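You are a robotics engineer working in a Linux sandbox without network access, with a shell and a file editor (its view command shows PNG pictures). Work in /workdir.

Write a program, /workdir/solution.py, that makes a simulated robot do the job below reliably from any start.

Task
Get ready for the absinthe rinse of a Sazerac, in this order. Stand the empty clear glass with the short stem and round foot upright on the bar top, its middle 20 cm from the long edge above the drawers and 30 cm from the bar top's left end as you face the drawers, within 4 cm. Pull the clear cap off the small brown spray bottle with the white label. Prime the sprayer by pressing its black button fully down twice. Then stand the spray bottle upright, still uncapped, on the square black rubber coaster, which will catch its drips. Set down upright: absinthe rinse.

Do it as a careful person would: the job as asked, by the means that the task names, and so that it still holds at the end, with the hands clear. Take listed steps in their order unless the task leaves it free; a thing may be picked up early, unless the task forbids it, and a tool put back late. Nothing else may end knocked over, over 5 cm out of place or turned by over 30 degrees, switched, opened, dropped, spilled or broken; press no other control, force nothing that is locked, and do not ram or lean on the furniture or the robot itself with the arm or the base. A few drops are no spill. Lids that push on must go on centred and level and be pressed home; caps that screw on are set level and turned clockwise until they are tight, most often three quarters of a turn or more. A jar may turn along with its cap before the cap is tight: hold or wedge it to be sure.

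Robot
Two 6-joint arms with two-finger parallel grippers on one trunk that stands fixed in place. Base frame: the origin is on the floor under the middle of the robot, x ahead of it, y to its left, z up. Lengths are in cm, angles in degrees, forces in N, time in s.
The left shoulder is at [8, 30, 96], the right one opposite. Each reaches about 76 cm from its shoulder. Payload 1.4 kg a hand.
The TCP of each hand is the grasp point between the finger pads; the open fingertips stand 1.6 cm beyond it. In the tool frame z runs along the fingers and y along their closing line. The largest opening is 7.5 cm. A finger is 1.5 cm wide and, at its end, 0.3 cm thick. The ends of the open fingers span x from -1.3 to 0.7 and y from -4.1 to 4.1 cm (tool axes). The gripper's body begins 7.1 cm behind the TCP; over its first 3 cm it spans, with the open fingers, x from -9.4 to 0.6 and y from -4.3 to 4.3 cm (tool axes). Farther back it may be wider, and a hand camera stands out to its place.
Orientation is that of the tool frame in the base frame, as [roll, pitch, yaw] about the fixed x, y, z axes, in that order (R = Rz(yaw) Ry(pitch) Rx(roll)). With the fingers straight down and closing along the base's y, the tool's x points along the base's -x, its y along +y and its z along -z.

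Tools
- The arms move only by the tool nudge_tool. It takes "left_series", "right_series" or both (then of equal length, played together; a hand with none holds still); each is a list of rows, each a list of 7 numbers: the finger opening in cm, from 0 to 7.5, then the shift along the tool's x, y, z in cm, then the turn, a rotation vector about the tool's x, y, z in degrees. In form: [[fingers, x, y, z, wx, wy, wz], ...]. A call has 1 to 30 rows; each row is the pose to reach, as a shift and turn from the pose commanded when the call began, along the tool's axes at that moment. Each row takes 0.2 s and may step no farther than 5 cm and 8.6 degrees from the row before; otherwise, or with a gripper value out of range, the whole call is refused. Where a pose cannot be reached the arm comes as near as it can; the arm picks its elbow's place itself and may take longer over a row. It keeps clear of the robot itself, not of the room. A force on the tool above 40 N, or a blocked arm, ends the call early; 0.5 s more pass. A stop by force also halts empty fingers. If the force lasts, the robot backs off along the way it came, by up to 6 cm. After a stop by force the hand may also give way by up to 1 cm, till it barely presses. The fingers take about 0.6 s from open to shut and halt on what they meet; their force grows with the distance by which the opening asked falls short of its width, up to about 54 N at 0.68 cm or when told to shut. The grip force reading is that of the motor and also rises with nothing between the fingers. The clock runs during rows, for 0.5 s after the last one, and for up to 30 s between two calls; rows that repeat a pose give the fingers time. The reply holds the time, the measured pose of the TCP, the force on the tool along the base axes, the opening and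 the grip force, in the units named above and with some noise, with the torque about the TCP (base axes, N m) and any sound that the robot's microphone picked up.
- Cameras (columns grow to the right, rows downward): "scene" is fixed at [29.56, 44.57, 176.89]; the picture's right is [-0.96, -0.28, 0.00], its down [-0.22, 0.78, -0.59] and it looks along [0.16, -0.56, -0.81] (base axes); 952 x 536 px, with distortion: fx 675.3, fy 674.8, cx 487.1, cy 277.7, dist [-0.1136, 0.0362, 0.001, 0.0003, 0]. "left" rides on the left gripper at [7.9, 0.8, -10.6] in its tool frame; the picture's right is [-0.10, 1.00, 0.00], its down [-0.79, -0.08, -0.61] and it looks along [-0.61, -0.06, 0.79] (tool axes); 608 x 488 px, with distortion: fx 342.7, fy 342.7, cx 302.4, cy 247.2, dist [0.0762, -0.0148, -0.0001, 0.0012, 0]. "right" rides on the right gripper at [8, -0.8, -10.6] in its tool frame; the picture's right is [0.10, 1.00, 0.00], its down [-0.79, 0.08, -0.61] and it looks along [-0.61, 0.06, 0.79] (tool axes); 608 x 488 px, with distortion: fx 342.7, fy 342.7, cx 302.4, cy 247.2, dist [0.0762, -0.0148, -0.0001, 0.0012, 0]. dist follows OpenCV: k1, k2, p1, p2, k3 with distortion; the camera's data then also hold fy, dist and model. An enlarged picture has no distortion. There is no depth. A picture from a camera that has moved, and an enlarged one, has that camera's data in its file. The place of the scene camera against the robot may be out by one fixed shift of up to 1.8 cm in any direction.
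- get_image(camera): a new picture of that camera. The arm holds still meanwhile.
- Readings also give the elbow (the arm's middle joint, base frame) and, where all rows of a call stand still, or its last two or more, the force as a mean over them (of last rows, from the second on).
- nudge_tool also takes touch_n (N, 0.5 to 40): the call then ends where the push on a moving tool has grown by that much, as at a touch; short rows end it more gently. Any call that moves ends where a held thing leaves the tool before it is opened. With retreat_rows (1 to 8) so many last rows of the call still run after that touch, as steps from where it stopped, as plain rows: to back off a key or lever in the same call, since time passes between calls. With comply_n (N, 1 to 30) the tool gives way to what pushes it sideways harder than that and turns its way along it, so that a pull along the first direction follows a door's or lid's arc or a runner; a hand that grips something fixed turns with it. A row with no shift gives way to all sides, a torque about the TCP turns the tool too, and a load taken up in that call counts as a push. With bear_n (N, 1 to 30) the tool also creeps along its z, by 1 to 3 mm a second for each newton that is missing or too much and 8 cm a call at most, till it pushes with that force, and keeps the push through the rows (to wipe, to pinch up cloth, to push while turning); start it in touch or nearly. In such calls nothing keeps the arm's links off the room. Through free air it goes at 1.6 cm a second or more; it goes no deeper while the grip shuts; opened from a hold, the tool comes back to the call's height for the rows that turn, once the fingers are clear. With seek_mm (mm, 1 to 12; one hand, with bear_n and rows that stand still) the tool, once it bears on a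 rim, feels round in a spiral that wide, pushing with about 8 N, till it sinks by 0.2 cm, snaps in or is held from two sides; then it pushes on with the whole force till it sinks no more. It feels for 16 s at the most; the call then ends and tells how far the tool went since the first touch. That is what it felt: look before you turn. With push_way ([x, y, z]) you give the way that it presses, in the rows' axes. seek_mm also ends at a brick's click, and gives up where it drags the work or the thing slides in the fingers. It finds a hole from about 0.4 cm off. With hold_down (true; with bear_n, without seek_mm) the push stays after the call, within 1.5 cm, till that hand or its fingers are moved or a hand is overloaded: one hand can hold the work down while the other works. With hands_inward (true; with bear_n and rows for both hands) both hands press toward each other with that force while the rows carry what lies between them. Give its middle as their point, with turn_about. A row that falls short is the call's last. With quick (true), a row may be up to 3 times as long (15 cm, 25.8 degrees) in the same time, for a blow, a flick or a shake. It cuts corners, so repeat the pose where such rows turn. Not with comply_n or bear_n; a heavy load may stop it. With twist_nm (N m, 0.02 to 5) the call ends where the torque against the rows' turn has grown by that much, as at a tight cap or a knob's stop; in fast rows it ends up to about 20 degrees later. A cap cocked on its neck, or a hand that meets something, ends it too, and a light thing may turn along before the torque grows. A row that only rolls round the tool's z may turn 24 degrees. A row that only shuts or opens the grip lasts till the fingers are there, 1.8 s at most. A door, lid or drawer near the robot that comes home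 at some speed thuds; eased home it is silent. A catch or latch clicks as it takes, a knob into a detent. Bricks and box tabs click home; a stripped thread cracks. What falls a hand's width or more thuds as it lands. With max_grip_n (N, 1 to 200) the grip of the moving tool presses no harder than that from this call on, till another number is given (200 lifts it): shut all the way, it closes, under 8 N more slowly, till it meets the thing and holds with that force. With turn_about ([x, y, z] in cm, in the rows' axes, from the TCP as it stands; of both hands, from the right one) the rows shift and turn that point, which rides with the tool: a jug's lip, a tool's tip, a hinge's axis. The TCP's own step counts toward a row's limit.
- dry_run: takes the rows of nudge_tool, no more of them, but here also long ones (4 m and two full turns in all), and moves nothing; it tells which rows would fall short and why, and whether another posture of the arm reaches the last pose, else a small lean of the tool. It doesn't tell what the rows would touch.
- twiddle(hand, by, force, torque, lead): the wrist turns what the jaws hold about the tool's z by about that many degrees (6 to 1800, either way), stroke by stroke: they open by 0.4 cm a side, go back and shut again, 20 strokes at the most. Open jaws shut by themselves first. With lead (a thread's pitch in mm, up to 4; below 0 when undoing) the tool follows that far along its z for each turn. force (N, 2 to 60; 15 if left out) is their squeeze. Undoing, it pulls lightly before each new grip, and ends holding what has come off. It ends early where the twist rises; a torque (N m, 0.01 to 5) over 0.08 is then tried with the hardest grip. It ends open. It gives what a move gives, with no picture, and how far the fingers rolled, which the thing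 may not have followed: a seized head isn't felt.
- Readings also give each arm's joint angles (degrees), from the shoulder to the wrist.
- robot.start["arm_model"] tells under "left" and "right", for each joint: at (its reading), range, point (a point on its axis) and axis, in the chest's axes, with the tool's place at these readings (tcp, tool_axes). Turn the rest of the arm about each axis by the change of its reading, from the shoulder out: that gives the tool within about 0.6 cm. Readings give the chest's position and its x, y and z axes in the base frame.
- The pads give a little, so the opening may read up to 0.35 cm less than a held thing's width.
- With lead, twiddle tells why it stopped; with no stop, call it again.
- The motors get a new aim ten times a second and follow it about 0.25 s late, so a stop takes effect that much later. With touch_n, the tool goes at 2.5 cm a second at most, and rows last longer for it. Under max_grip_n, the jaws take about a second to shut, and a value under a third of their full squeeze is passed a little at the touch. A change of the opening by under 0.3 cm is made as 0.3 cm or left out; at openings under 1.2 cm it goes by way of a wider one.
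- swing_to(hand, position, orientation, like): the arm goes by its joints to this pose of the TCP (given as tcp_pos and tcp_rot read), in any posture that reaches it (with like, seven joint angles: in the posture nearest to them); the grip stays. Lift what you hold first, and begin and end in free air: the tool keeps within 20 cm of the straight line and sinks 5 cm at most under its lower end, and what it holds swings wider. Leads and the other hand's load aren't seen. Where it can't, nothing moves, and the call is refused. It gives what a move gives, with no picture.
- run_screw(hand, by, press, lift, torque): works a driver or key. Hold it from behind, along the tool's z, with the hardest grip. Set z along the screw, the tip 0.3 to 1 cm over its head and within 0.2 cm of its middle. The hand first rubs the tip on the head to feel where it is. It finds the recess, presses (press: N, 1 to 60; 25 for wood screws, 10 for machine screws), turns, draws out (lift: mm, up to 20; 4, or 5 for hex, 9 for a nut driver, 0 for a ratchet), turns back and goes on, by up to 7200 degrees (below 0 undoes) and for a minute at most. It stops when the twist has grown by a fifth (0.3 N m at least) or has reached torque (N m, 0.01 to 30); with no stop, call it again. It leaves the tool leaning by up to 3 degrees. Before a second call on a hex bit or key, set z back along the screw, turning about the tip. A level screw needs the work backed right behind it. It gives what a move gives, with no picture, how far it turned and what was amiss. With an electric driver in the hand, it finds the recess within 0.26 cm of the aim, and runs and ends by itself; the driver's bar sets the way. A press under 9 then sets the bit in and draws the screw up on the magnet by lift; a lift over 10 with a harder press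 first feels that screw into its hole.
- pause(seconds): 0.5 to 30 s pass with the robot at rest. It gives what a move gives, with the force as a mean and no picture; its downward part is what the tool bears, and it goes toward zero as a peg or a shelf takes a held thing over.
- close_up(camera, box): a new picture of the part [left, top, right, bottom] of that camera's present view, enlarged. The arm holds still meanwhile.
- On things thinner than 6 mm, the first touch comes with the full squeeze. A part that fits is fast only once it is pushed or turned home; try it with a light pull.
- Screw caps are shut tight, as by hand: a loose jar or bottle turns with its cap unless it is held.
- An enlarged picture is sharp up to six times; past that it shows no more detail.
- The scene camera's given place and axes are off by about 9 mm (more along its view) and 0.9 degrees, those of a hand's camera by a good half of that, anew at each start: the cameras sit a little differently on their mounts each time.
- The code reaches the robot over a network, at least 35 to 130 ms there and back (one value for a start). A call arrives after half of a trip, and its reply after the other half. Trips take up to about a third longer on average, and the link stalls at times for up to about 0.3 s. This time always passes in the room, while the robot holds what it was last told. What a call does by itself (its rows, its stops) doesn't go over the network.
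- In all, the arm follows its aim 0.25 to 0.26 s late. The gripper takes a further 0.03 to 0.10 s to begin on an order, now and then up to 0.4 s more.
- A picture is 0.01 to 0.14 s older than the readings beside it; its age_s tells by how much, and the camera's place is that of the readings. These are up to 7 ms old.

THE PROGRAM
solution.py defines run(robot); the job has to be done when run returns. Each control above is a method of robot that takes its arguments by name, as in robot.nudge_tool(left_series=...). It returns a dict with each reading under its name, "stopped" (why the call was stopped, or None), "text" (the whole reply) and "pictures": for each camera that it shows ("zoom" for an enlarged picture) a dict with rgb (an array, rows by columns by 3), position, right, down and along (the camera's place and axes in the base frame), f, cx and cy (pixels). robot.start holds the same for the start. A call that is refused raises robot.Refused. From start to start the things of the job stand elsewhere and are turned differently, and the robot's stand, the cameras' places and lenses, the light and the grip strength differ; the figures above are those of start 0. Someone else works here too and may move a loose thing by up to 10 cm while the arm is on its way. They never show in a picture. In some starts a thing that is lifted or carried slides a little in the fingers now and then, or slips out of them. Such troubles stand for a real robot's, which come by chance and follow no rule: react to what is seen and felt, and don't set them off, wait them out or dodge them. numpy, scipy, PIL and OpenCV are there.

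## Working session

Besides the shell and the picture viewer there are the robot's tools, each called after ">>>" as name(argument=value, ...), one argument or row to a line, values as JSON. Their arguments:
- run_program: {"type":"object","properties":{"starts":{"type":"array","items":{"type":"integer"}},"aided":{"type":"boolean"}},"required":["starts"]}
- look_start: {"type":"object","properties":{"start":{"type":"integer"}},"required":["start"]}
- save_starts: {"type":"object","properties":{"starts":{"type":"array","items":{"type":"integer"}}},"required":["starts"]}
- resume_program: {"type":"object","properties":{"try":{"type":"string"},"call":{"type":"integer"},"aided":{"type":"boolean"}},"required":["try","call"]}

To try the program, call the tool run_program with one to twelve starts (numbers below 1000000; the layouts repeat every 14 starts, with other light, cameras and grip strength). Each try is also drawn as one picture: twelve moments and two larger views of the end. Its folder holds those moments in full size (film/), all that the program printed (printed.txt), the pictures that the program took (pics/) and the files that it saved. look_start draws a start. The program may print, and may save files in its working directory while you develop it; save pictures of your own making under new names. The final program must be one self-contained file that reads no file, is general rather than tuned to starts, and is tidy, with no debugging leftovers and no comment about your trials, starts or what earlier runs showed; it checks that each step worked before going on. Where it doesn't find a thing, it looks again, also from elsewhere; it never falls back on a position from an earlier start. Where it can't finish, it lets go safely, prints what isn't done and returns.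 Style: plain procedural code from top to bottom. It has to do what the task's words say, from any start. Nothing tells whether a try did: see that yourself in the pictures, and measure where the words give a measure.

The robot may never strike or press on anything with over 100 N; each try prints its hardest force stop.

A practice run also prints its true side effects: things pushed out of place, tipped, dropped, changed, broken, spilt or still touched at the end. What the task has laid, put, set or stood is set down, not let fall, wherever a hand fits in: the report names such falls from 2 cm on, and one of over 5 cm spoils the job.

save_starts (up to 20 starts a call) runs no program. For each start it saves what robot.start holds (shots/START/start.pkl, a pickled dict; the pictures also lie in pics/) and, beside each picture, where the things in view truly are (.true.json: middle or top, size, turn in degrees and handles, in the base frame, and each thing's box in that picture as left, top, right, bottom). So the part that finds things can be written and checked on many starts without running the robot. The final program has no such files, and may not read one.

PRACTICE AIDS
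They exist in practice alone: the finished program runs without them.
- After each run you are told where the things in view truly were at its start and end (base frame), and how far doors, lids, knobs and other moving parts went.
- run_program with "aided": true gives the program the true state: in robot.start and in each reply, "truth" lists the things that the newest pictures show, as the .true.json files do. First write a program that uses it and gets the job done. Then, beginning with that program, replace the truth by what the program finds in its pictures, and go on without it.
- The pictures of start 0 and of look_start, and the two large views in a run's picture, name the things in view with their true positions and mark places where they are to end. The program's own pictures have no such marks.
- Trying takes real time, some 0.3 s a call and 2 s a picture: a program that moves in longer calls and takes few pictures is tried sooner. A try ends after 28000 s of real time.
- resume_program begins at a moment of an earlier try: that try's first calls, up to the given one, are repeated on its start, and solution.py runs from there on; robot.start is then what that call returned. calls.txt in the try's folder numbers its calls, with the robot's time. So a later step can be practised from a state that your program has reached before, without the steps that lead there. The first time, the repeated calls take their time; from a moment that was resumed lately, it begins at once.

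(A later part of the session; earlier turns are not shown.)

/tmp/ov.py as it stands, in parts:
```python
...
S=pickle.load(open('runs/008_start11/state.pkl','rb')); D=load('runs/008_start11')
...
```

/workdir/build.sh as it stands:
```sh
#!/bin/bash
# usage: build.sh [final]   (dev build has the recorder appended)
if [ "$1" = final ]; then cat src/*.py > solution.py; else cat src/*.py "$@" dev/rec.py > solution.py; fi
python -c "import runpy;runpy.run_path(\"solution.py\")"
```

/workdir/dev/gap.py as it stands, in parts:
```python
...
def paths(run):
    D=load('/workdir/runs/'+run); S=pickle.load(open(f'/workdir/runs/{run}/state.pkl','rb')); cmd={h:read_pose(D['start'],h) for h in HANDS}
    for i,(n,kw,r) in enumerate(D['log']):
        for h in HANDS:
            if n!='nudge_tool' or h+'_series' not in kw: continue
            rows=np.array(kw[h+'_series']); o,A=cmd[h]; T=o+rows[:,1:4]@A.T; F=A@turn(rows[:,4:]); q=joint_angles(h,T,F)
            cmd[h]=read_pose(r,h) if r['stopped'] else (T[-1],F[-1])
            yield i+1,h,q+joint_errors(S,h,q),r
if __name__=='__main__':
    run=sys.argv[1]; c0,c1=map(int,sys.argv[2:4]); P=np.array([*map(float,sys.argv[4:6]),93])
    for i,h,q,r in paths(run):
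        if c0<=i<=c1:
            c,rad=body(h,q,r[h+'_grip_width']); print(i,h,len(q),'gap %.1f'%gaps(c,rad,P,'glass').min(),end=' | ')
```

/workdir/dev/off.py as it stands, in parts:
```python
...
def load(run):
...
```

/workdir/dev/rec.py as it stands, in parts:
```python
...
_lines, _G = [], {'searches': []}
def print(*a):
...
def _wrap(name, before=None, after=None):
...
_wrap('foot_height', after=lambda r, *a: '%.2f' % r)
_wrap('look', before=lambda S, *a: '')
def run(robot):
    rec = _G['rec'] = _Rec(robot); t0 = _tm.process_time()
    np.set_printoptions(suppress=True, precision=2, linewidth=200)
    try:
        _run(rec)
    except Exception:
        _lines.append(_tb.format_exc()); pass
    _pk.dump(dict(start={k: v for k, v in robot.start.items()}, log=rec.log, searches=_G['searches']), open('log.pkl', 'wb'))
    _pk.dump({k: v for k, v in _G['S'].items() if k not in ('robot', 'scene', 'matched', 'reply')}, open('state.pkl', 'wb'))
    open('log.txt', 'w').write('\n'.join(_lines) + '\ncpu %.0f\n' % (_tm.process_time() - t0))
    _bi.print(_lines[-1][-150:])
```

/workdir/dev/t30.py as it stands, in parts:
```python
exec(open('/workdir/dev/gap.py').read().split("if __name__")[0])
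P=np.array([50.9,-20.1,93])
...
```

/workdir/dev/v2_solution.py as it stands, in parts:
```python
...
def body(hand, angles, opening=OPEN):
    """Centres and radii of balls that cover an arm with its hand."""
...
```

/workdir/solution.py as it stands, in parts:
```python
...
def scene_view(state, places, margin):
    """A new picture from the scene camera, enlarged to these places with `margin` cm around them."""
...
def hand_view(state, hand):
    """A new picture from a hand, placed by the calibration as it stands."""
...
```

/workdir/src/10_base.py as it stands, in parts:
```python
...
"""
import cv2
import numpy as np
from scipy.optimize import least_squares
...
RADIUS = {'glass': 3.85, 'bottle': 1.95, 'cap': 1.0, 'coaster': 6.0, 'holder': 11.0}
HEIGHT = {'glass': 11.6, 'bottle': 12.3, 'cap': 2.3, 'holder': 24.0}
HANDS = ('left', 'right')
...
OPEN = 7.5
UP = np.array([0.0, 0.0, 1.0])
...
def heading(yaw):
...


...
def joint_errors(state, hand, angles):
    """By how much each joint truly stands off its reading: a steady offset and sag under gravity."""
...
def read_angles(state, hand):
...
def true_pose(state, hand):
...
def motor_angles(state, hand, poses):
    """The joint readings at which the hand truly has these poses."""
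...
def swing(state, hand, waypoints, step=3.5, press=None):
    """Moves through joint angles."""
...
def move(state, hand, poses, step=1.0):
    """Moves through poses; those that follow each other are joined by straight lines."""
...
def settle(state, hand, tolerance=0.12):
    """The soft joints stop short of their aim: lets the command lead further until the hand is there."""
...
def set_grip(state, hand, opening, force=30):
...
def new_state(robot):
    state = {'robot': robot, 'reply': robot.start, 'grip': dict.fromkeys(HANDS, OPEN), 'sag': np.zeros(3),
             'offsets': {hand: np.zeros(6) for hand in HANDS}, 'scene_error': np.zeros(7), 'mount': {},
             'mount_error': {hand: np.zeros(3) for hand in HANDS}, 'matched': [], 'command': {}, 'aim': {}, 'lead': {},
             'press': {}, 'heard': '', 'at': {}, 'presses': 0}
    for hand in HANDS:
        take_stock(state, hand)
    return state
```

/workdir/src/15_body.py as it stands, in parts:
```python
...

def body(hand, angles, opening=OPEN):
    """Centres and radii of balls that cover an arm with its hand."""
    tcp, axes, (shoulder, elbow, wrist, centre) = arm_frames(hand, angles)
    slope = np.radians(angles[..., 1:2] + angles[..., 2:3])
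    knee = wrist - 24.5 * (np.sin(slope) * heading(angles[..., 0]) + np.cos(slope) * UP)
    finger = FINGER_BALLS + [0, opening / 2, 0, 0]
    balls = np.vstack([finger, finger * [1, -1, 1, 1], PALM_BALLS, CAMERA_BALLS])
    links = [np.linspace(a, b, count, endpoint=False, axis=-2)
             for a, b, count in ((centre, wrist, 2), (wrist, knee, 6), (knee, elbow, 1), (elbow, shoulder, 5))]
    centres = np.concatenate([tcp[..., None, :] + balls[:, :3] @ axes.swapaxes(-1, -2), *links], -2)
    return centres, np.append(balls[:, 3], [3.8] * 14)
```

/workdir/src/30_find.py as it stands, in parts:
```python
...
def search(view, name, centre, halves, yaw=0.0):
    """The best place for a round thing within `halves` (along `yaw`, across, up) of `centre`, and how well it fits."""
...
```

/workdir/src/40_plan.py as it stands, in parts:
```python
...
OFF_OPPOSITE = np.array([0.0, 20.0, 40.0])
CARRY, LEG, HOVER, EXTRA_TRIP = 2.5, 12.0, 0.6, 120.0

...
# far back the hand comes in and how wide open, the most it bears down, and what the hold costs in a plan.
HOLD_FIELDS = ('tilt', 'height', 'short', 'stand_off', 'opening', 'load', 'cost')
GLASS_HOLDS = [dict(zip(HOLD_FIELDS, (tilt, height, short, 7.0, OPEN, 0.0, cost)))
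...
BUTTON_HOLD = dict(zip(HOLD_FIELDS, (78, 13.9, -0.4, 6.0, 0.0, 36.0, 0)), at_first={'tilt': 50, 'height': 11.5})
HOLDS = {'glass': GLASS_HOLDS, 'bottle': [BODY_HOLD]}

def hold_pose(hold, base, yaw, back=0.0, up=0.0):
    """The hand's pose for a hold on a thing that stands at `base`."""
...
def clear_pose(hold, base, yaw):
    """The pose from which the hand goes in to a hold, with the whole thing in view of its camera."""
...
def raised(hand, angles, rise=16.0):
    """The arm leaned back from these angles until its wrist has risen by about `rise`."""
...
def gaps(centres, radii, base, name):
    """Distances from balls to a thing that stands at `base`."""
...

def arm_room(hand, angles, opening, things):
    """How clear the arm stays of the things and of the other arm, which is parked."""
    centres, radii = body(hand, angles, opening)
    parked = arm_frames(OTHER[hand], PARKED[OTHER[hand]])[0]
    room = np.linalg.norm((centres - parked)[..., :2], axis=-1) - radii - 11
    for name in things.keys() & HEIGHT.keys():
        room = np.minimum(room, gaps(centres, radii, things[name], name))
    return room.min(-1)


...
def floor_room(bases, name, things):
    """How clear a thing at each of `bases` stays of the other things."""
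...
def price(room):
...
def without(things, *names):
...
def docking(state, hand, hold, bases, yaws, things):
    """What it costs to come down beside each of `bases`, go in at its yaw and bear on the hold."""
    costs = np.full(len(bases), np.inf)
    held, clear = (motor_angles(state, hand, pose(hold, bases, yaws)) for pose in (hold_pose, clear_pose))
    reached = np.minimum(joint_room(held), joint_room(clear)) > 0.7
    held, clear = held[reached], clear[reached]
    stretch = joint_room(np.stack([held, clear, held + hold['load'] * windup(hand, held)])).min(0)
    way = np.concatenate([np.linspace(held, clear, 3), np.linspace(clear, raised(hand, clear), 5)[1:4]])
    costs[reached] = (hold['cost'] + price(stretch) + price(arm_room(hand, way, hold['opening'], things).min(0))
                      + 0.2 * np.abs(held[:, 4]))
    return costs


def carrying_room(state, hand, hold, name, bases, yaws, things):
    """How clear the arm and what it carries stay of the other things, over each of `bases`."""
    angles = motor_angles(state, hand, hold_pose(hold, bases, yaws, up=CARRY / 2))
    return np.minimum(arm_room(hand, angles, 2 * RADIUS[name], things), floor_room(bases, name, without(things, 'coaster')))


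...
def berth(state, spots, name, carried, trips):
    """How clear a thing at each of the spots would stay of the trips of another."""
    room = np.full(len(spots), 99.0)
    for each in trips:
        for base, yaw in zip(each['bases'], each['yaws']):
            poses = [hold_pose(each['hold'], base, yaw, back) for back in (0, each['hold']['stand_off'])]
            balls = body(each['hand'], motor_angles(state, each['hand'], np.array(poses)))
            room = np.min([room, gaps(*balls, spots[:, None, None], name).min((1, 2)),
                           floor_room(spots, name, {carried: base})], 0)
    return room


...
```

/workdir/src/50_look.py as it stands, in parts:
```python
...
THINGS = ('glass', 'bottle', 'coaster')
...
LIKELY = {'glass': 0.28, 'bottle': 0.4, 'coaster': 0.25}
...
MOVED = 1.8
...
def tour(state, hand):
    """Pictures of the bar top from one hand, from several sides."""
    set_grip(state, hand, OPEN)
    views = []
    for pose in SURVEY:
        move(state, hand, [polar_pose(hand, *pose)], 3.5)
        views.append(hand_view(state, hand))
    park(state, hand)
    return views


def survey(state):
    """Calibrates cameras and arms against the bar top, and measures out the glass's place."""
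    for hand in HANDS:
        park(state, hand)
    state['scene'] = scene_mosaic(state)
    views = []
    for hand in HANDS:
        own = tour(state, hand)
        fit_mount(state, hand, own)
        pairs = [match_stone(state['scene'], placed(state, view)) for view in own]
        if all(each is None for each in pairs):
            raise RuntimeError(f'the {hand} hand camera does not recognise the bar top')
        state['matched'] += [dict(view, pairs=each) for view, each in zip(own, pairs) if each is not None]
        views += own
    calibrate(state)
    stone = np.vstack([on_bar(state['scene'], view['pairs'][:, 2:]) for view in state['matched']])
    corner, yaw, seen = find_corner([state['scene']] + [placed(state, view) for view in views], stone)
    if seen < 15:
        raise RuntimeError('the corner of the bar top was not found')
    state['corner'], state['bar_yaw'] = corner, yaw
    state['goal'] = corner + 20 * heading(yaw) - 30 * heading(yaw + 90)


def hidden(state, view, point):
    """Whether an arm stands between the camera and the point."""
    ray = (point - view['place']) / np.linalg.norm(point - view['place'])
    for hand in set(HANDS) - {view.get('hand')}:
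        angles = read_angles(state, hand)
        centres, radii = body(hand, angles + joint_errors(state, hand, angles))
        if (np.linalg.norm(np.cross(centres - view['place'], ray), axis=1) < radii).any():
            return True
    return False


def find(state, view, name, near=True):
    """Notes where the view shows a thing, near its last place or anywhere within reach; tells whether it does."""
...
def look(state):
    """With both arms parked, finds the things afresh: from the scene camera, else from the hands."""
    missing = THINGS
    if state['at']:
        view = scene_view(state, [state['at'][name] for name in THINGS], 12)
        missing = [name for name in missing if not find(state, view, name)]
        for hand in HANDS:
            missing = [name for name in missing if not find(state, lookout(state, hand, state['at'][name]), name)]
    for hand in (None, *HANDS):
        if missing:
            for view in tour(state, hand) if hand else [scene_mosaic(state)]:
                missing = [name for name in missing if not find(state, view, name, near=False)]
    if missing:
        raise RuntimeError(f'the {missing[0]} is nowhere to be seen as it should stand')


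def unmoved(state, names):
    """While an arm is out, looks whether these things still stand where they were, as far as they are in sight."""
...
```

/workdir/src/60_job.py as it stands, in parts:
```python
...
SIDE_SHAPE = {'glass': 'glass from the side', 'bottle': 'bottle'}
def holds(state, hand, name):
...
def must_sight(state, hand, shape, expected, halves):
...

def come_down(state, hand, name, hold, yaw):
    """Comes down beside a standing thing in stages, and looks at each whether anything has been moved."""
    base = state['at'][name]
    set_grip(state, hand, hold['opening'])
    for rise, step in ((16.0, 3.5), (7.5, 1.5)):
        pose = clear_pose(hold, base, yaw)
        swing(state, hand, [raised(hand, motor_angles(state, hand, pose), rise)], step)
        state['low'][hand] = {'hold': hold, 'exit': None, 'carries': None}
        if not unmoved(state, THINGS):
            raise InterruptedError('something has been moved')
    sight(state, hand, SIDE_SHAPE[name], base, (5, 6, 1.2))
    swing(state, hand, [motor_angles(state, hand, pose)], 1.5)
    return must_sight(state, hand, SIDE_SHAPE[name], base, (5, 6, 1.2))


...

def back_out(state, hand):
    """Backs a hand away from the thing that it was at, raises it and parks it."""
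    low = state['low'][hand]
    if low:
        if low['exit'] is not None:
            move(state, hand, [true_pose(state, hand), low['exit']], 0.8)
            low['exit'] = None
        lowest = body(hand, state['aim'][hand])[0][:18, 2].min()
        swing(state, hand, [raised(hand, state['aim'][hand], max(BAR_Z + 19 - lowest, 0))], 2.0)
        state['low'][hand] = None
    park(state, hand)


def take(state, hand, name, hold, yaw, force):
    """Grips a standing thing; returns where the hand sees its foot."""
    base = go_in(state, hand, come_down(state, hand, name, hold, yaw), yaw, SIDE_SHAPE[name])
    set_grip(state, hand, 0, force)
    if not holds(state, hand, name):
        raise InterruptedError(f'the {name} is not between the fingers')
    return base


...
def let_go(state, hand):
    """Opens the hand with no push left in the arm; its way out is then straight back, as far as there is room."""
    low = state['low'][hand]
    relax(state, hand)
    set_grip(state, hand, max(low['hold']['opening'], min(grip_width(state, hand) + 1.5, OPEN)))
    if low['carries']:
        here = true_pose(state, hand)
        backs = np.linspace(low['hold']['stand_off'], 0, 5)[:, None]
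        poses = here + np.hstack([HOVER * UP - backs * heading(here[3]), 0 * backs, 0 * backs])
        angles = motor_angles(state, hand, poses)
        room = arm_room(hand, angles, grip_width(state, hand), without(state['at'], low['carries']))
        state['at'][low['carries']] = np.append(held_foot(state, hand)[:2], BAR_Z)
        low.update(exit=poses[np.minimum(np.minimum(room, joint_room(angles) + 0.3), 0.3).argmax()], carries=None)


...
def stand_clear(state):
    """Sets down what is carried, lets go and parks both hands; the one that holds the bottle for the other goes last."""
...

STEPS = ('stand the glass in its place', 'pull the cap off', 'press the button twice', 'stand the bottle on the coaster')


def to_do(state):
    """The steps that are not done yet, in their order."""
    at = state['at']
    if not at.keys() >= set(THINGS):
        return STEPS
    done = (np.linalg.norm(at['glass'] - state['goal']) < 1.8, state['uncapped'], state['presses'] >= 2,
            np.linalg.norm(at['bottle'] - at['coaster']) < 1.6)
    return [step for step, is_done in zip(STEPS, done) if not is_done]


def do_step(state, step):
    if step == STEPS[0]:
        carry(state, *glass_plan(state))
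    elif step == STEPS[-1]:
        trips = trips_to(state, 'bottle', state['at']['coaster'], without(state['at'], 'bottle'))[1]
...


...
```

```bash
cd /workdir; cat dev/tplan.py; cat dev/off.py; ls -la --time-style=full-iso runs/014_start56/log.txt runs/014_start63/log.txt runs/013_start56/printed.txt runs/012_start48/log.txt runs/012_start55/log.txt
```

```text
exec(open('/workdir/dev/off.py').read())
def layout(n,seed=None):
    T=truth(f'start{n}'); rng=np.random.default_rng(seed); a=0 if seed is None else rng.uniform(-3.5,3.5); R=turn(a*UP)
    S={'offsets':{h:np.zeros(6) if seed is None else np.array([a,*rng.normal(0,[.8,1.2,2.5,2,1])]) for h in HANDS},'sag':np.zeros(3),'at':{k:R@np.array([*T[k],93.]) for k in ('glass','bottle','coaster')},'corner':R@np.array([*T['corner']-[0,1.5],93.]),'bar_yaw':a}
    if seed is not None:
        d=np.array([*rng.normal(0,.6,2),0]); S['corner']+=d
        for k in S['at']: S['at'][k]+=d
    S['goal']=S['corner']+20*heading(a)-30*heading(a+90)
    if seed is not None and seed%2:
        for _ in range(100):
            k=rng.choice(['glass','bottle','coaster']); p=S['at'][k]+rng.uniform(4,10)*heading(rng.uniform(0,360))
            if floor_room(p,k,without(S['at'],k))>2 and 6<(p-S['corner'])@heading(a)<44 and min(np.linalg.norm((p-ARM_BASE[h])[:2]) for h in HANDS)<73: S['at'][k]=p; break
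    return S
def desc(nm,t): return '%s %s t%d (%.0f,%.0f)y%d->(%.0f,%.0f)y%d'%(nm[0],t['hand'][0],t['hold']['tilt'],*t['bases'][0,:2],t['yaws'][0],*t['bases'][-1,:2],t['yaws'][-1])
def between(S,h,hq,g,path):
    c,r=body(h,hq,3.8); m=99
    for q in path:
        d,s=body(g,q,3.0); D=np.linalg.norm(c[:,None]-d[None],axis=2)-r[:,None]-s[None]; D[:10,:10]=99; m=min(m,D.min())
    return m
def simulate(S,log):
    global true_pose
    for _ in range(5):
        if np.linalg.norm(S['at']['glass']-S['goal'])<1: break
        nm,t=glass_plan(S)
        log.append(desc(nm,t)); S['at'][nm]=t['bases'][-1]
    else: log.append('LOOP'); return False
    for _ in range(3):
        w=work_plan(S)
        if w[3] is None: break
        log.append(desc('bottle',w[3])); S['at']['bottle']=w[3]['bases'][-1]
    else: log.append('LOOP2'); return False
    h,yaw,oy,_=w; g=OTHER[h]; B=S['at']['bottle']
    true_pose=lambda S,hh: hold_pose(BODY_HOLD,B,yaw)
    c=cap_place(S,g,oy)
    hq=motor_angles(S,h,hold_pose(BODY_HOLD,B,yaw)); M=lambda p: motor_angles(S,g,p)
    cl=M(clear_pose(CAP_HOLD,B,oy)); ab=M(hold_pose(CAP_DOWN_HOLD,*c,up=1.5)); cb=M(clear_pose(BUTTON_HOLD,B,oy))
    W=[PARKED[g],raised(g,cl),cl,M(hold_pose(CAP_HOLD,B,oy)),M(hold_pose(CAP_HOLD,B,oy,3,3.5)),raised(g,ab,12),ab,M(clear_pose(CAP_DOWN_HOLD,*c)),raised(g,ab),PARKED[g],raised(g,cb),cb,M(hold_pose(BUTTON_HOLD,B,oy))]
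    log.append('hold %s y%d d%d gap %.1f'%(h[0],yaw,abs(oy-yaw-180),between(S,h,hq,g,joint_path(g,W,2))))
    S['at']['cap']=c[0]; log.append('cap (%.0f,%.0f) y%d'%(*c[0][:2],c[1]))
    for _ in range(3):
        if np.linalg.norm(S['at']['bottle']-S['at']['coaster'])<1: return True
        nm='bottle'; t=(trips_to(S,'bottle',S['at']['coaster'],without(S['at'],'bottle'))[1] or [None])[0]
        if t is None: log.append('NO FINAL'); return False
        log.append(desc(nm,t)); S['at'][nm]=t['bases'][-1]
    return False
if __name__=='__main__':
    for a in sys.argv[1:]:
        n,*seed=map(int,a.split(':')); t0=time.time(); log=[]; S=layout(n,*seed); at0={k:v[:2].round() for k,v in S['at'].items()}
        try: ok=simulate(S,log)
        except RuntimeError as e: ok=False; log.append(str(e))
        print(a,ok,'%.0fs'%(time.time()-t0),' | '.join(log),'' if ok else at0,flush=True)
"""offline helpers: exec the src parts, replay logs"""
import glob,pickle,json,time,sys,os,re
import numpy as np, cv2
np.set_printoptions(suppress=True,linewidth=220,precision=2)
for _f in sorted(glob.glob('/workdir/src/*.py')): exec(compile(open(_f).read(),_f,'exec'))
def load(run):
    D=pickle.load(open(run+'/log.pkl','rb'))
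    files=sorted(f for f in glob.glob(run+'/pics/*.png') if not os.path.basename(f).startswith('000'))
    k=0
    for name,kw,r in D['log']:
        for c,p in r['pictures'].items():
            assert c in files[k],(c,files[k]); p['file']=files[k]; k+=1
    return D
def with_rgb(r):
    return dict(r,pictures={c:dict(p,rgb=cv2.imread(p['file'])[:,:,::-1].copy()) for c,p in r['pictures'].items()})
class Replay:
    class Refused(Exception): pass
    def __init__(s,run):
        D=load(run); s.start=D['start']; s.log=D['log']; s.i=0
    def __getattr__(s,name):
        def call(**kw):
            n,_,r=s.log[s.i]; assert n==name,(s.i,n,name); s.i+=1
            return with_rgb(r)
        return call
def truth(run):
    n=int(re.search(r'start(\d+)',run).group(1))%14
    T={}
    for c in ['scene','left','right']:
        for t in json.load(open(f'/workdir/shots/{n}/pics/000_{c}.true.json'))['things']: T.setdefault(t['name'],t)
    b=T['bar top']['top']
    return dict(glass=np.array(T['footed glass']['centre'][:2]),bottle=np.array(T['absinthe atomiser']['centre'][:2]),coaster=np.array(T['rubber coaster']['centre'][:2]),corner=np.array([b[0]-38,b[1]+63]))
def survey_replay(run):
    rb=Replay(run); S=new_state(rb); S['scene']=scene_mosaic(S); V=[]
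    while rb.i<len(rb.log):
        n,kw,r=rb.log[rb.i]
        if n=='get_image': V.append(hand_view(S,kw['camera']))
        else: S['reply']=r; rb.i+=1
    return S,V
def dots(im,uv,col,s=1.0,r=1.0):
    for p in np.reshape(uv,(-1,2)):
        if np.abs(p).max()<1e4: cv2.circle(im,tuple(np.round((p*s+(s-1)/2)*16).astype(int)),int(r*16),col,-1,cv2.LINE_AA,4)
def tile(ims,n):
    h=max(i.shape[0] for i in ims); w=max(i.shape[1] for i in ims)
    ims=[cv2.copyMakeBorder(np.ascontiguousarray(i),0,h-i.shape[0],0,w-i.shape[1],cv2.BORDER_CONSTANT) for i in ims]
    ims+= [np.zeros_like(ims[0])]*(-len(ims)%n)
    return np.vstack([np.hstack(ims[k:k+n]) for k in range(0,len(ims),n)])
def cached(name):
    S,V=pickle.load(open('/workdir/cache/'+name+'.pkl','rb')); return S,[placed(S,v) for v in V]
def names(): return [n[:-4] for n in sorted(os.listdir('/workdir/cache')) if n[0]=='0']
def crop(v,P,half,size=220,pts=None):
    uv=project(v,P); r=half*v['lens'][0,0]/np.linalg.norm(P-v['place']); s=2*r/size*(-1 if 'hand' in v else 1)
    M=np.array([[s,0,uv[0]-s*size/2],[0,s,uv[1]-s*size/2]])
    im=cv2.warpAffine(v['rgb'],M,(size,size),flags=cv2.INTER_CUBIC|cv2.WARP_INVERSE_MAP)
    if pts is not None: dots(im,(project(v,pts)-M[:,2])/s,(255,0,0),r=0.9)
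    return im
def truth_in(S,name):
    R=turn(S['scene_error'][6]*UP); return {k:R@np.array([*p,93]) for k,p in truth(name).items()}
def sheet(run,pat,n=3,scale=1.0,out='pics/a.png'):
    fs=[f for p in pat for f in sorted(glob.glob(f'/workdir/runs/{run}/pics/{p}.png'))]; ims=[]
    for f in fs:
        im=cv2.imread(f)
        if 'left' in f or 'right' in f: im=im[::-1,::-1].copy()
        im=cv2.resize(im,None,fx=scale,fy=scale,interpolation=cv2.INTER_AREA); cv2.putText(im,os.path.basename(f)[:-4],(5,18),0,.55,(0,255,255),1); ims.append(im)
    cv2.imwrite('/workdir/'+out,tile(ims,n))
def jointlog(run,hand,t0=0,t1=1e9):
    D=load('/workdir/runs/'+run); cmd=read_pose(D['start'],hand); pq=pm=0
    for i,(n,kw,r) in enumerate(D['log']):
        if n!='nudge_tool' or hand+'_series' not in kw: continue
        rows=np.array(kw[hand+'_series']); o,A=cmd; T=o+rows[-1,1:4]@A.T; F=A@turn(rows[-1,4:]); q=joint_angles(hand,T,F)
        cmd=read_pose(r,hand) if r['stopped'] else (T,F); qm=joint_angles(hand,*read_pose(r,hand))
        if t0<=r['time_s']<=t1: print(i,r['time_s'],len(rows),'dcmd',q-pq,'dmeas',qm-pm,'lag',qm-q,'xyz',read_pose(r,hand)[0]-T)
        pq,pm=q,qm
def run_views(run):
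    """views of a run, placed by its saved state: dict file-number -> view"""
    S=pickle.load(open(f'/workdir/runs/{run}/state.pkl','rb')); D=load('/workdir/runs/'+run); V={}; last=D['start']
    for n,kw,r in D['log']:
        if 'left_tcp_pos' in r: last=r
        for c,p in r['pictures'].items():
            v=as_view(with_rgb(r)['pictures'][c]); k=int(os.path.basename(p['file'])[:3])
            if c in HANDS: V[k]=placed(S,dict(v,hand=c,angles=joint_angles(c,*read_pose(last,c)),opening=last[c+'_grip_width']))
            else: V[k]=corrected_scene(S,v)
    return S,V
def jac(hand,q):
    t,A,_=arm_frames(hand,q); J=np.zeros((6,6))
    for j in range(6):
        d=np.zeros(6); d[j]=.01; t2,A2,_=arm_frames(hand,q+d)
        J[:3,j]=(t2-t)/100/np.radians(.01); J[3:,j]=Rotation.from_matrix(A2@A.T).as_rotvec()/np.radians(.01)
    return J
def searches(run):
    """list of dicts: call, name, centre, halves, result, view (with rgb)"""
    D=load('/workdir/runs/'+run); out=[]; cache={}
    for call,name,c,hv,r,v in D['searches']:
        k=max(i for i in range(call) if D['log'][i][2]['pictures'])
        cam,p=next(iter(D['log'][k][2]['pictures'].items()))
        if (cam=='zoom')!=('hand' not in v) or abs(p['f']-v['lens'][0,0])>1e-3 or abs(p['cx']-v['lens'][0,2])>1e-3: continue
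        if k not in cache: cache[k]=as_view(with_rgb(D['log'][k][2])['pictures'][cam])['rgb']
        out.append(dict(call=call,name=name,centre=c,halves=hv,result=r,view=dict(v,rgb=cache[k]),run=run))
    return out
def rectified(v,base,half=5,top=13,res=40,gamma=.7,grid_=True):
    side=heading(bearing(base-v['place'])-90); u=np.arange(-half,half,1/res); z=np.arange(top,-1.2,-1/res)
    P=base+u[None,:,None]*side+z[:,None,None]*UP
    im=cv2.remap(v['rgb'],project(v,P).astype(np.float32),None,cv2.INTER_CUBIC); im=(255*(im/255.)**gamma).astype(np.uint8)
    if grid_:
        for a in range(-half,half+1):
            for b in range(0,top): cv2.circle(im,(int((a+half)*res),int((top-b)*res)),1,(0,0,255),-1)
    return im
-rw-r--r-- 1 agent agent 15545 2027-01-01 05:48:22.516319812 +0000 runs/012_start48/log.txt
-rw-r--r-- 1 agent agent 14910 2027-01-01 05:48:39.156540334 +0000 runs/012_start55/log.txt
-rw-r--r-- 1 agent agent   883 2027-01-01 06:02:25.314696340 +0000 runs/013_start56/printed.txt
-rw-r--r-- 1 agent agent 19672 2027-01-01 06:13:40.435121402 +0000 runs/014_start56/log.txt
-rw-r--r-- 1 agent agent 13993 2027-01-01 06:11:14.341443437 +0000 runs/014_start63/log.txt
```

```bash
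cd /workdir; cat > dev/t31.py <<'E'
exec(open('/workdir/dev/off.py').read())
rows=[]
for run in sorted(glob.glob('runs/01[124]_start*')):
    D=pickle.load(open(run+'/log.pkl','rb')); S=pickle.load(open(run+'/state.pkl','rb'))
    L=open(run+'/log.txt').read().split('\n')
    downs=[(int(l.split()[0]),l.split()[4]) for l in L if ' come_down ' in l]
    for call,name,c,hv,r,v in D['searches']:
        if 'hand' in v or name=='coaster' or hv[0]!=12: continue
        rep=next(x[2] for x in D['log'][:call][::-1] if 'left_tcp_pos' in x[2]); S['reply']=rep
        p=c+6*UP; ray=(p-v['place'])/np.linalg.norm(p-v['place']); g=99
        for h in HANDS:
            q=read_angles(S,h); ce,ra=body(h,q+joint_errors(S,h,q),rep[h+'_grip_width']); g=min(g,(np.linalg.norm(np.cross(ce-v['place'],ray),axis=1)-ra).min())
        tgt=any(0<call-k<=6 and n==name for k,n in downs)
        rows.append((run[5:],call,name,g,r[1],np.linalg.norm(r[0]-c),tgt))
for name in ('glass','bottle'):
    for lo,hi in ((-9,-1),(-1,0),(0,1),(1,2),(2,4),(4,6),(6,99)):
        R=[r for r in rows if r[2]==name and lo<=r[3]<hi]
        bad=[r for r in R if r[4]<LIKELY[name] or r[5]>MOVED]
        print(name,lo,hi,len(R),'targets',sum(r[6] for r in R),'bad',len(bad),'bad targets',sum(r[6] for r in bad), [(r[0][-2:],r[1],round(r[4],2),round(r[5],1)) for r in bad] if lo>=0 else '')
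E
python dev/t31.py
```

```text
glass -9 -1 3 targets 0 bad 1 bad targets 0 
glass -1 0 4 targets 1 bad 2 bad targets 0 
glass 0 1 2 targets 1 bad 0 bad targets 0 []
glass 1 2 3 targets 0 bad 0 bad targets 0 []
glass 2 4 5 targets 2 bad 0 bad targets 0 []
glass 4 6 9 targets 0 bad 0 bad targets 0 []
glass 6 99 226 targets 22 bad 6 bad targets 2 [('52', 65, np.float64(0.55), np.float64(10.1)), ('55', 91, np.float64(0.5), np.float64(5.9)), ('56', 64, np.float64(0.55), np.float64(9.1)), ('59', 77, np.float64(0.51), np.float64(8.2)), ('62', 68, np.float64(0.57), np.float64(5.8)), ('62', 71, np.float64(0.56), np.float64(2.1))]
bottle -9 -1 11 targets 3 bad 10 bad targets 3 
bottle -1 0 9 targets 0 bad 6 bad targets 0 
bottle 0 1 5 targets 0 bad 1 bad targets 0 [('59', 110, np.float64(0.25), np.float64(5.7))]
bottle 1 2 5 targets 0 bad 1 bad targets 0 [('50', 81, np.float64(0.27), np.float64(11.6))]
bottle 2 4 7 targets 3 bad 1 bad targets 1 [('60', 108, np.float64(0.35), np.float64(0.1))]
bottle 4 6 6 targets 0 bad 1 bad targets 0 [('62', 92, np.float64(0.28), np.float64(12.4))]
bottle 6 99 207 targets 36 bad 2 bad targets 0 [('58', 232, np.float64(0.92), np.float64(2.1)), ('62', 109, np.float64(0.28), np.float64(12.3))]
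```

```bash
cd /workdir; cat > dev/grasps.py <<'E'
"""grasps.py runs/X...: for each glass carry the hold, the grip width, the go-in error and the first in-hand sighting"""
import sys,re,numpy as np
num=lambda s: np.array(s.split(),float)
for run in sys.argv[1:]:
    L=open(run+'/log.txt').read().split('\n')
    for i,l in enumerate(L):
        m=re.search(r'carry glass (\w)\w+ t(\d+) \[(.*?)\] y(-?\d+)',l)
        if not m: continue
        j=next((k for k in range(i+1,len(L)) if 'set_grip 0 ' in L[k] or ' look' in L[k]),None)
        if j is None or ' look' in L[j]: continue
        mv=[x for x in L[i:j] if ' move ' in x][-1]; e=num(re.search(r'err \[(.*?)\]',mv).group(1))
        k=next((k for k in range(j,len(L)) if 'from the side' in L[k] or ' look' in L[k]))
        if ' look' in L[k]: continue
        d=num(re.search(r' d \[(.*?)\]',L[k]).group(1)); y=np.radians(int(m.group(4))); R=np.array([[np.cos(y),np.sin(y),0],[-np.sin(y),np.cos(y),0],[0,0,1]])
        p=num(m.group(3)); reach=np.hypot(p[0]-6,p[1]-(30 if m.group(1)=='l' else -30))
        print(run[-2:],m.group(1),'t'+m.group(2),'reach %.0f'%reach,'w',L[j].split()[-1],'entry err',(R@e).round(2),'in hand',(R@d).round(2))
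E
python dev/grasps.py runs/011_* runs/012_* runs/014_*
```

```text
42 l t70 reach 72 w 6.91 entry err [ 0.05 -0.16  0.43] in hand [ 0.01  0.12 -0.65]
43 l t65 reach 63 w 6.78 entry err [-0.06 -0.06  0.08] in hand [ 0.06 -0.12 -0.61]
44 l t70 reach 72 w 6.82 entry err [0.04 0.19 0.21] in hand [0.03 0.18 0.37]
45 r t65 reach 52 w 6.67 entry err [-0.   -0.02 -0.11] in hand [ 0.    0.   -0.31]
46 r t65 reach 46 w 6.67 entry err [-0.13  0.02 -0.2 ] in hand [ 0.24  0.03 -0.12]
47 l t65 reach 70 w 6.94 entry err [-0.03  0.12  0.32] in hand [-0.21  0.   -0.25]
48 r t70 reach 71 w 6.62 entry err [-0.03 -0.22  0.37] in hand [ 0.85 -0.32 -0.15]
48 l t65 reach 68 w 6.84 entry err [-0.01  0.01  0.1 ] in hand [-0.34 -0.   -0.27]
49 r t65 reach 63 w 6.8 entry err [-0.1   0.05 -0.16] in hand [-0.17  0.03 -0.58]
50 l t65 reach 65 w 6.64 entry err [0.   0.05 0.08] in hand [-0.   -0.06 -0.34]
51 l t65 reach 57 w 6.76 entry err [-0.07  0.01 -0.08] in hand [-0.23 -0.12 -0.64]
52 l t65 reach 70 w 6.61 entry err [ 0.04 -0.04  0.23] in hand [-0.05  0.03  0.58]
53 r t65 reach 69 w 6.68 entry err [0.01 0.01 0.03] in hand [ 0.15  0.12 -0.37]
54 r t65 reach 70 w 6.8 entry err [-0.01  0.04  0.13] in hand [-0.18  0.06 -0.16]
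55 l t70 reach 72 w 6.88 entry err [-0.03  0.02  0.25] in hand [-0.31  0.03  0.06]
55 l t65 reach 42 w 6.76 entry err [ 0.12  0.17 -0.05] in hand [-0.06  0.12 -0.09]
56 r t65 reach 65 w 6.84 entry err [-0.02 -0.11 -0.1 ] in hand [-0.11 -0.09  0.03]
56 r t65 reach 62 w 6.79 entry err [-0.03  0.08  0.05] in hand [ 0.17  0.03 -0.03]
56 l t65 reach 64 w 6.79 entry err [-0.02  0.02  0.17] in hand [-0.06 -0.03  0.12]
57 l t65 reach 63 w 6.81 entry err [ 0.03 -0.09 -0.12] in hand [-0.09  0.    0.25]
58 l t70 reach 72 w 6.97 entry err [ 0.03 -0.01  0.34] in hand [ 0.34  0.05 -0.22]
59 r t65 reach 59 w 6.75 entry err [-0.08  0.11 -0.07] in hand [ 0.16  0.   -1.29]
60 r t65 reach 46 w 6.73 entry err [-0.15 -0.03 -0.25] in hand [ 0.44 -0.03  0.15]
61 r t65 reach 67 w 6.87 entry err [-0.04 -0.08  0.22] in hand [-0.06  0.   -0.06]
62 r t80 reach 74 w 6.61 entry err [-0.03 -0.29  0.53] in hand [ 1.32 -0.02  0.73]
63 r t65 reach 63 w 6.72 entry err [-0.1  -0.05  0.02] in hand [ 0.31 -0.02  0.03]
```

```bash
cd /workdir; cat > dev/t32.py <<'E'
import sys,re,numpy as np
num=lambda s: np.array(s.split(),float)
out={}
for run in sys.argv[1:]:
    L=open(run+'/log.txt').read().split('\n')
    for i,l in enumerate(L):
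        if ' go_in ' not in l: continue
        s=[x for x in L[:i] if re.search('search (left|right)',x)][-1]
        at=num(re.search(r'at \[(.*?)\]',l).group(1)); y=np.radians(at[3]); R=np.array([[np.cos(y),np.sin(y),0],[-np.sin(y),np.cos(y),0],[0,0,1]])
        d=R@num(re.search(r' d \[(.*?)\]',s).group(1)); kind=s.split()[4]+('cap' if 45<at[4]<55 else '')
        out.setdefault(kind,[]).append((run[-2:],d))
for k,v in out.items():
    D=np.array([d for _,d in v]); print(k,len(v),'sd',D.std(0).round(2),'mean',D.mean(0).round(2),[(r,round(float(d[1]),2)) for r,d in v if abs(d[1])>0.18])
E
python dev/t32.py runs/011_* runs/012_* runs/014_*
```

```text
glass 10 sd [0.23 0.21 0.14] mean [-0.04  0.05  0.02] [('56', 0.24), ('57', 0.22), ('58', 0.25), ('61', 0.22), ('62', -0.4)]
bottle 21 sd [0.14 0.08 0.07] mean [-0.1   0.02  0.05] []
bottlecap 7 sd [0.14 0.13 0.06] mean [ 0.04 -0.06  0.03] [('60', -0.19)]
sprayer 7 sd [0.   0.13 0.16] mean [ 0.   -0.03  0.19] [('57', -0.25)]
```

```bash
cd /workdir; cp solution.py dev/v3_solution.py; python - <<'E'
import re
def sub(f,a,b,n=1):
    s=open(f).read(); assert s.count(a)>=1,(f,a); assert n==0 or s.count(a)==n,(f,a,s.count(a)); open(f,'w').write(s.replace(a,b))
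f='src/15_body.py'
sub(f,'''def body(hand, angles, opening=OPEN):
    """Centres and radii of balls that cover an arm with its hand."""
''','''def body(state, hand, angles, opening=OPEN):
    """Centres and radii of balls that cover an arm with its hand, where they truly are at these joint readings."""
    angles = angles + joint_errors(state, hand, angles)
''')
f='src/40_plan.py'
s=open(f).read()
a=s.index("HOLD_FIELDS ="); b=s.index("HOLDS = {'glass'")
s=s[:a]+'''GLASS_HOLDS = [dict(tilt=tilt, height=height, short=short, stand_off=7.0, opening=OPEN, load=0.0, cost=cost)
               for tilt, height, short, cost in ((65, 6.1, 0.55, 0), (70, 7.1, 0.7, 25), (75, 8.2, 0.9, 200),
                                                 (80, 9.1, 1.2, 500))]
BODY_HOLD = dict(tilt=67, height=6.3, short=0.4, stand_off=5.5, opening=6.4, load=34.0, cost=0)
CAP_HOLD = dict(tilt=50, height=11.8, short=0.65, stand_off=4.0, opening=3.0, load=-32.0, cost=0)
CAP_DOWN_HOLD = dict(CAP_HOLD, height=1.75, load=0.0)
BUTTON_HOLD = dict(tilt=78, height=13.9, short=-0.4, stand_off=6.0, opening=0.0, load=36.0, cost=0,
                   at_first=dict(tilt=50, height=11.5))
'''+s[b:]
open(f,'w').write(s)
sub(f,"CARRY, LEG, HOVER, EXTRA_TRIP = 2.5, 12.0, 0.6, 120.0","CARRY, LEG, HOVER, ARM_PLAY, EXTRA_TRIP = 2.5, 12.0, 0.6, 0.5, 120.0")
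sub(f,"def arm_room(hand, angles, opening, things):","def arm_room(state, hand, angles, opening, things):")
sub(f,"centres, radii = body(hand, angles, opening)","centres, radii = body(state, hand, angles, opening)")
sub(f,"gaps(centres, radii, things[name], name))","gaps(centres, radii, things[name], name) - ARM_PLAY)")
sub(f,'''    way = np.concatenate([np.linspace(held, clear, 3), np.linspace(clear, raised(hand, clear), 5)[1:4]])
    costs[reached] = (hold['cost'] + price(stretch) + price(arm_room(hand, way, hold['opening'], things).min(0))
                      + 0.2 * np.abs(held[:, 4]))
''','''    way = np.concatenate([np.linspace(held, clear, 4), np.linspace(clear, raised(hand, clear), 9)[1:-1]])
    room = np.min([arm_room(state, hand, angles, hold['opening'], things) for angles in way], 0)
    costs[reached] = hold['cost'] + price(stretch) + price(room) + 0.2 * np.abs(held[:, 4])
''')
sub(f,'''    return np.minimum(arm_room(hand, angles, 2 * RADIUS[name], things), floor_room(bases, name, without(things, 'coaster')))''',
'''    return np.minimum(arm_room(state, hand, angles, 2 * RADIUS[name], things),
                      floor_room(bases, name, without(things, 'coaster')))''')
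sub(f,"balls = body(each['hand'], motor","balls = body(state, each['hand'], motor")
f='src/50_look.py'
sub(f,'''        angles = read_angles(state, hand)
        centres, radii = body(hand, angles + joint_errors(state, hand, angles))
''','''        centres, radii = body(state, hand, read_angles(state, hand))
''')
sub(f,"raise RuntimeError(f'the {hand} hand camera does","raise InterruptedError(f'the {hand} hand camera does")
sub(f,"raise RuntimeError('the corner of","raise InterruptedError('the corner of")
sub(f,'''    if missing:
        raise RuntimeError(f'the {missing[0]} is nowhere''','''    if missing:
        state['at'] = without(state['at'], *missing)
        raise RuntimeError(f'the {missing[0]} is nowhere''')
f='src/60_job.py'
s=open(f).read()
a=s.index("def come_down"); b=s.index("def back_out")
s=s[:a]+'''def must_be_unmoved(state, names):
    if not unmoved(state, names):
        raise InterruptedError('something has been moved')


def come_down(state, hand, name, hold, yaw):
    """Comes down beside a standing thing in stages, and looks at each whether anything has been moved."""
    base = state['at'][name]
    clear = motor_angles(state, hand, clear_pose(hold, base, yaw))
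    set_grip(state, hand, hold['opening'])
    state['low'][hand] = {'hold': hold, 'exit': None, 'carries': None}
    for rise, step in ((16.0, 3.5), (7.5, 1.5)):
        swing(state, hand, [raised(hand, clear, rise)], step)
        must_be_unmoved(state, THINGS)
    if not find(state, scene_view(state, [base], 12), name):
        must_sight(state, hand, SIDE_SHAPE[name], base, (5, 6, 1.2))
    swing(state, hand, [clear], 1.5)
    return must_sight(state, hand, SIDE_SHAPE[name], base, (5, 6, 1.2))


def come_opposite(state, hand, hold, yaw):
    """Comes down beside the top of the bottle that the other hand holds."""
    clear = motor_angles(state, hand, clear_pose(hold, state['at']['bottle'], yaw))
    set_grip(state, hand, hold['opening'])
    state['low'][hand] = {'hold': hold, 'exit': None, 'carries': None}
    swing(state, hand, [raised(hand, clear)])
    must_be_unmoved(state, ['glass'])
    swing(state, hand, [clear], 1.5)
    return must_sight(state, hand, 'bottle', state['at']['bottle'], (1.6, 1.6, 1.2))


def reach(state, hand, base, yaw, back=0.0):
    """Goes straight to the hold on a thing, or to `back` cm short of it."""
    low = state['low'][hand]
    low['exit'] = clear_pose(low['hold'], base, yaw)
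    move(state, hand, [true_pose(state, hand), hold_pose(low['hold'], base, yaw, back)], 0.8)
    settle(state, hand)


def go_in(state, hand, base, yaw, shape, halves=(0.8, 0.8, 0.8)):
    """Lines the hand up by sight just before the thing and goes in to the hold; returns where it sees the foot."""
    for _ in range(3):
        reach(state, hand, base, yaw, state['low'][hand]['hold']['stand_off'] / 2.5)
        aimed, base = base, must_sight(state, hand, shape, base, halves)
        if abs((base - aimed) @ heading(yaw + 90)) < 0.3:
            break
    reach(state, hand, base, yaw)
    return base


'''+s[b:]
s=s.replace("body(hand, state['aim'][hand])","body(state, hand, state['aim'][hand])")
s=s.replace('''    """Grips a standing thing; returns where the hand sees its foot."""
    base = go_in(state, hand, come_down(state, hand, name, hold, yaw), yaw, SIDE_SHAPE[name])
''','''    """Grips a standing thing, following it if a finger has brushed it on; returns where the hand sees its foot."""
    base = go_in(state, hand, come_down(state, hand, name, hold, yaw), yaw, SIDE_SHAPE[name])
    seen = must_sight(state, hand, SIDE_SHAPE[name], base, (1.6, 0.8, 0.4))
    if np.linalg.norm((seen - base)[:2]) > 0.6:
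        base = np.append(seen[:2], base[2])
        reach(state, hand, base, yaw)
''')
s=s.replace("room = arm_room(hand, angles,","room = arm_room(state, hand, angles,")
s=s.replace("                hand_view(state, hand)\n","")
a=s.index("def to_do"); b=s.index("def do_step")
s=s[:a]+'''def to_do(state):
    """The steps that are not done yet, in their order."""
    glass, bottle, coaster = (state['at'].get(name, np.nan) for name in THINGS)
    done = (np.linalg.norm(glass - state.get('goal', np.nan)) < 1.8, state['uncapped'], state['presses'] >= 2,
            np.linalg.norm(bottle - coaster) < 1.6)
    return [step for step, is_done in zip(STEPS, done) if not is_done]


'''+s[b:]
a=s.index("def run(robot)")
s=s[:a]+'''def run(robot):
    state = new_state(robot)
    for _ in range(ROUNDS):
        try:
            stand_clear(state)
            if 'goal' not in state:
                survey(state)
            look(state)
            if not to_do(state):
                print('Done.')
                return
            do_step(state, to_do(state)[0])
        except (InterruptedError, robot.Refused) as trouble:
            print(f'Beginning the step anew: {trouble}.')
        except RuntimeError as trouble:
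            print(f'Giving up: {trouble}.')
            break
    for _ in range(3):
        with contextlib.suppress(InterruptedError, robot.Refused):
            stand_clear(state)
    print('Not done: ' + '; '.join(to_do(state) or ['the last look at the result']) + '.')
'''
s=s.replace("'stand the bottle on the coaster')\n","'stand the bottle on the coaster')\nROUNDS = 18\n",1)
open(f,'w').write(s)
f='src/10_base.py'
sub(f,'import cv2\n','import contextlib\n\nimport cv2\n')
sub(f,"""'press': {}, 'heard': '', 'at': {}, 'presses': 0}""","""'press': {}, 'low': dict.fromkeys(HANDS), 'heard': '', 'at': {}, 'uncapped': False, 'presses': 0}""")
sub('dev/tplan.py',"c,r=body(h,hq,3.8)","c,r=body(S,h,hq,3.8)"); sub('dev/tplan.py',"body(g,q,3.0)","body(S,g,q,3.0)")
sub('dev/gap.py',"yield i+1,h,q+joint_errors(S,h,q),r","yield i+1,h,q,r,S"); sub('dev/gap.py',"for i,h,q,r in paths(run):","for i,h,q,r,S in paths(run):"); sub('dev/gap.py',"body(h,q,","body(S,h,q,")
sub('dev/rec.py',"_wrap('look', before","""def _near(S, h, q, *a):
    low = S['low'][h] or {}; c, rad = body(S, h, np.array(q), max(S['grip'][h], 0.1))
    for n in S['at'].keys() & HEIGHT.keys():
        if n == low.get('carries'): continue
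        g = gaps(c, rad, S['at'][n], n)[:, 10 if low and n == _G.get(h) else 0:]
        if g.min() < 1.0: print('   near', h, n, '%.1f' % g.min(), 'ball', g.min(0).argmin())
_send = send
def send(S, h, q, *a):
    _near(S, h, q); _send(S, h, q, *a)
_wrap('come_down', before=lambda S, h, n, *a: _G.update({h: n}) or '')
_wrap('come_opposite', before=lambda S, h, *a: _G.update({h: 'bottle'}) or '')
_wrap('look', before""")
E
./build.sh; (python dev/tplan.py 0 1 2 3 4 5 6 0:1 1:1 2:1 3:1 4:1 5:1 6:1 0:3 1:3 2:3 3:3 4:3 5:3 6:3 > /tmp/a1.txt &  python dev/tplan.py 7 8 9 10 11 12 13 7:1 8:1 9:1 10:1 11:1 12:1 13:1 7:3 8:3 9:3 10:3 11:3 12:3 13:3 > /tmp/a2.txt; wait); cut -c1-230 /tmp/a1.txt /tmp/a2.txt | grep -v True; cat /tmp/a1.txt /tmp/a2.txt | awk '{print $1,$2,$3, gsub(/->/,"")}' | tr '\n' ';'
```

```text
0 True 12s 3;1 True 8s 3;2 True 10s 3;3 True 11s 3;4 True 9s 3;5 True 14s 3;6 True 10s 4;0:1 True 12s 3;1:1 True 6s 2;2:1 True 14s 3;3:1 True 10s 3;4:1 True 8s 3;5:1 True 14s 3;6:1 True 10s 5;0:3 True 7s 2;1:3 True 7s 3;2:3 True 9s 3;3:3 True 7s 3;4:3 True 8s 3;5:3 True 9s 3;6:3 True 8s 4;7 True 7s 2;8 True 10s 3;9 True 9s 3;10 True 12s 3;11 True 12s 3;12 True 11s 3;13 True 9s 3;7:1 True 11s 3;8:1 True 9s 3;9:1 True 13s 3;10:1 True 12s 3;11:1 True 11s 3;12:1 True 11s 3;13:1 True 9s 3;7:3 True 8s 3;8:3 True 9s 3;9:3 True 9s 3;10:3 True 12s 3;11:3 True 8s 3;12:3 True 8s 3;13:3 True 9s 3;
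```

```bash
cd /workdir; sed -i 's/grep -E "/grep -E "near |/' dev/odd.sh; cat dev/odd.sh; (for s in 5 7 9 11 13 15; do for n in 0 1 2 3 4 5 6 7 8 9 10 11 12 13; do echo $n:$((s+20*n)); done; done | xargs python dev/tplan.py > /tmp/a3.txt 2>&1 &) 
```

```text
#!/bin/bash
# odd.sh RUN... : only carries and troubles
for r in "$@"; do echo "== $(basename $r)"; grep -v "s   [a-z]\|come_down\|come_opp\| look $\|'heard'" /workdir/runs/$(basename $r)/log.txt | cut -c1-${W:-150}; done
```

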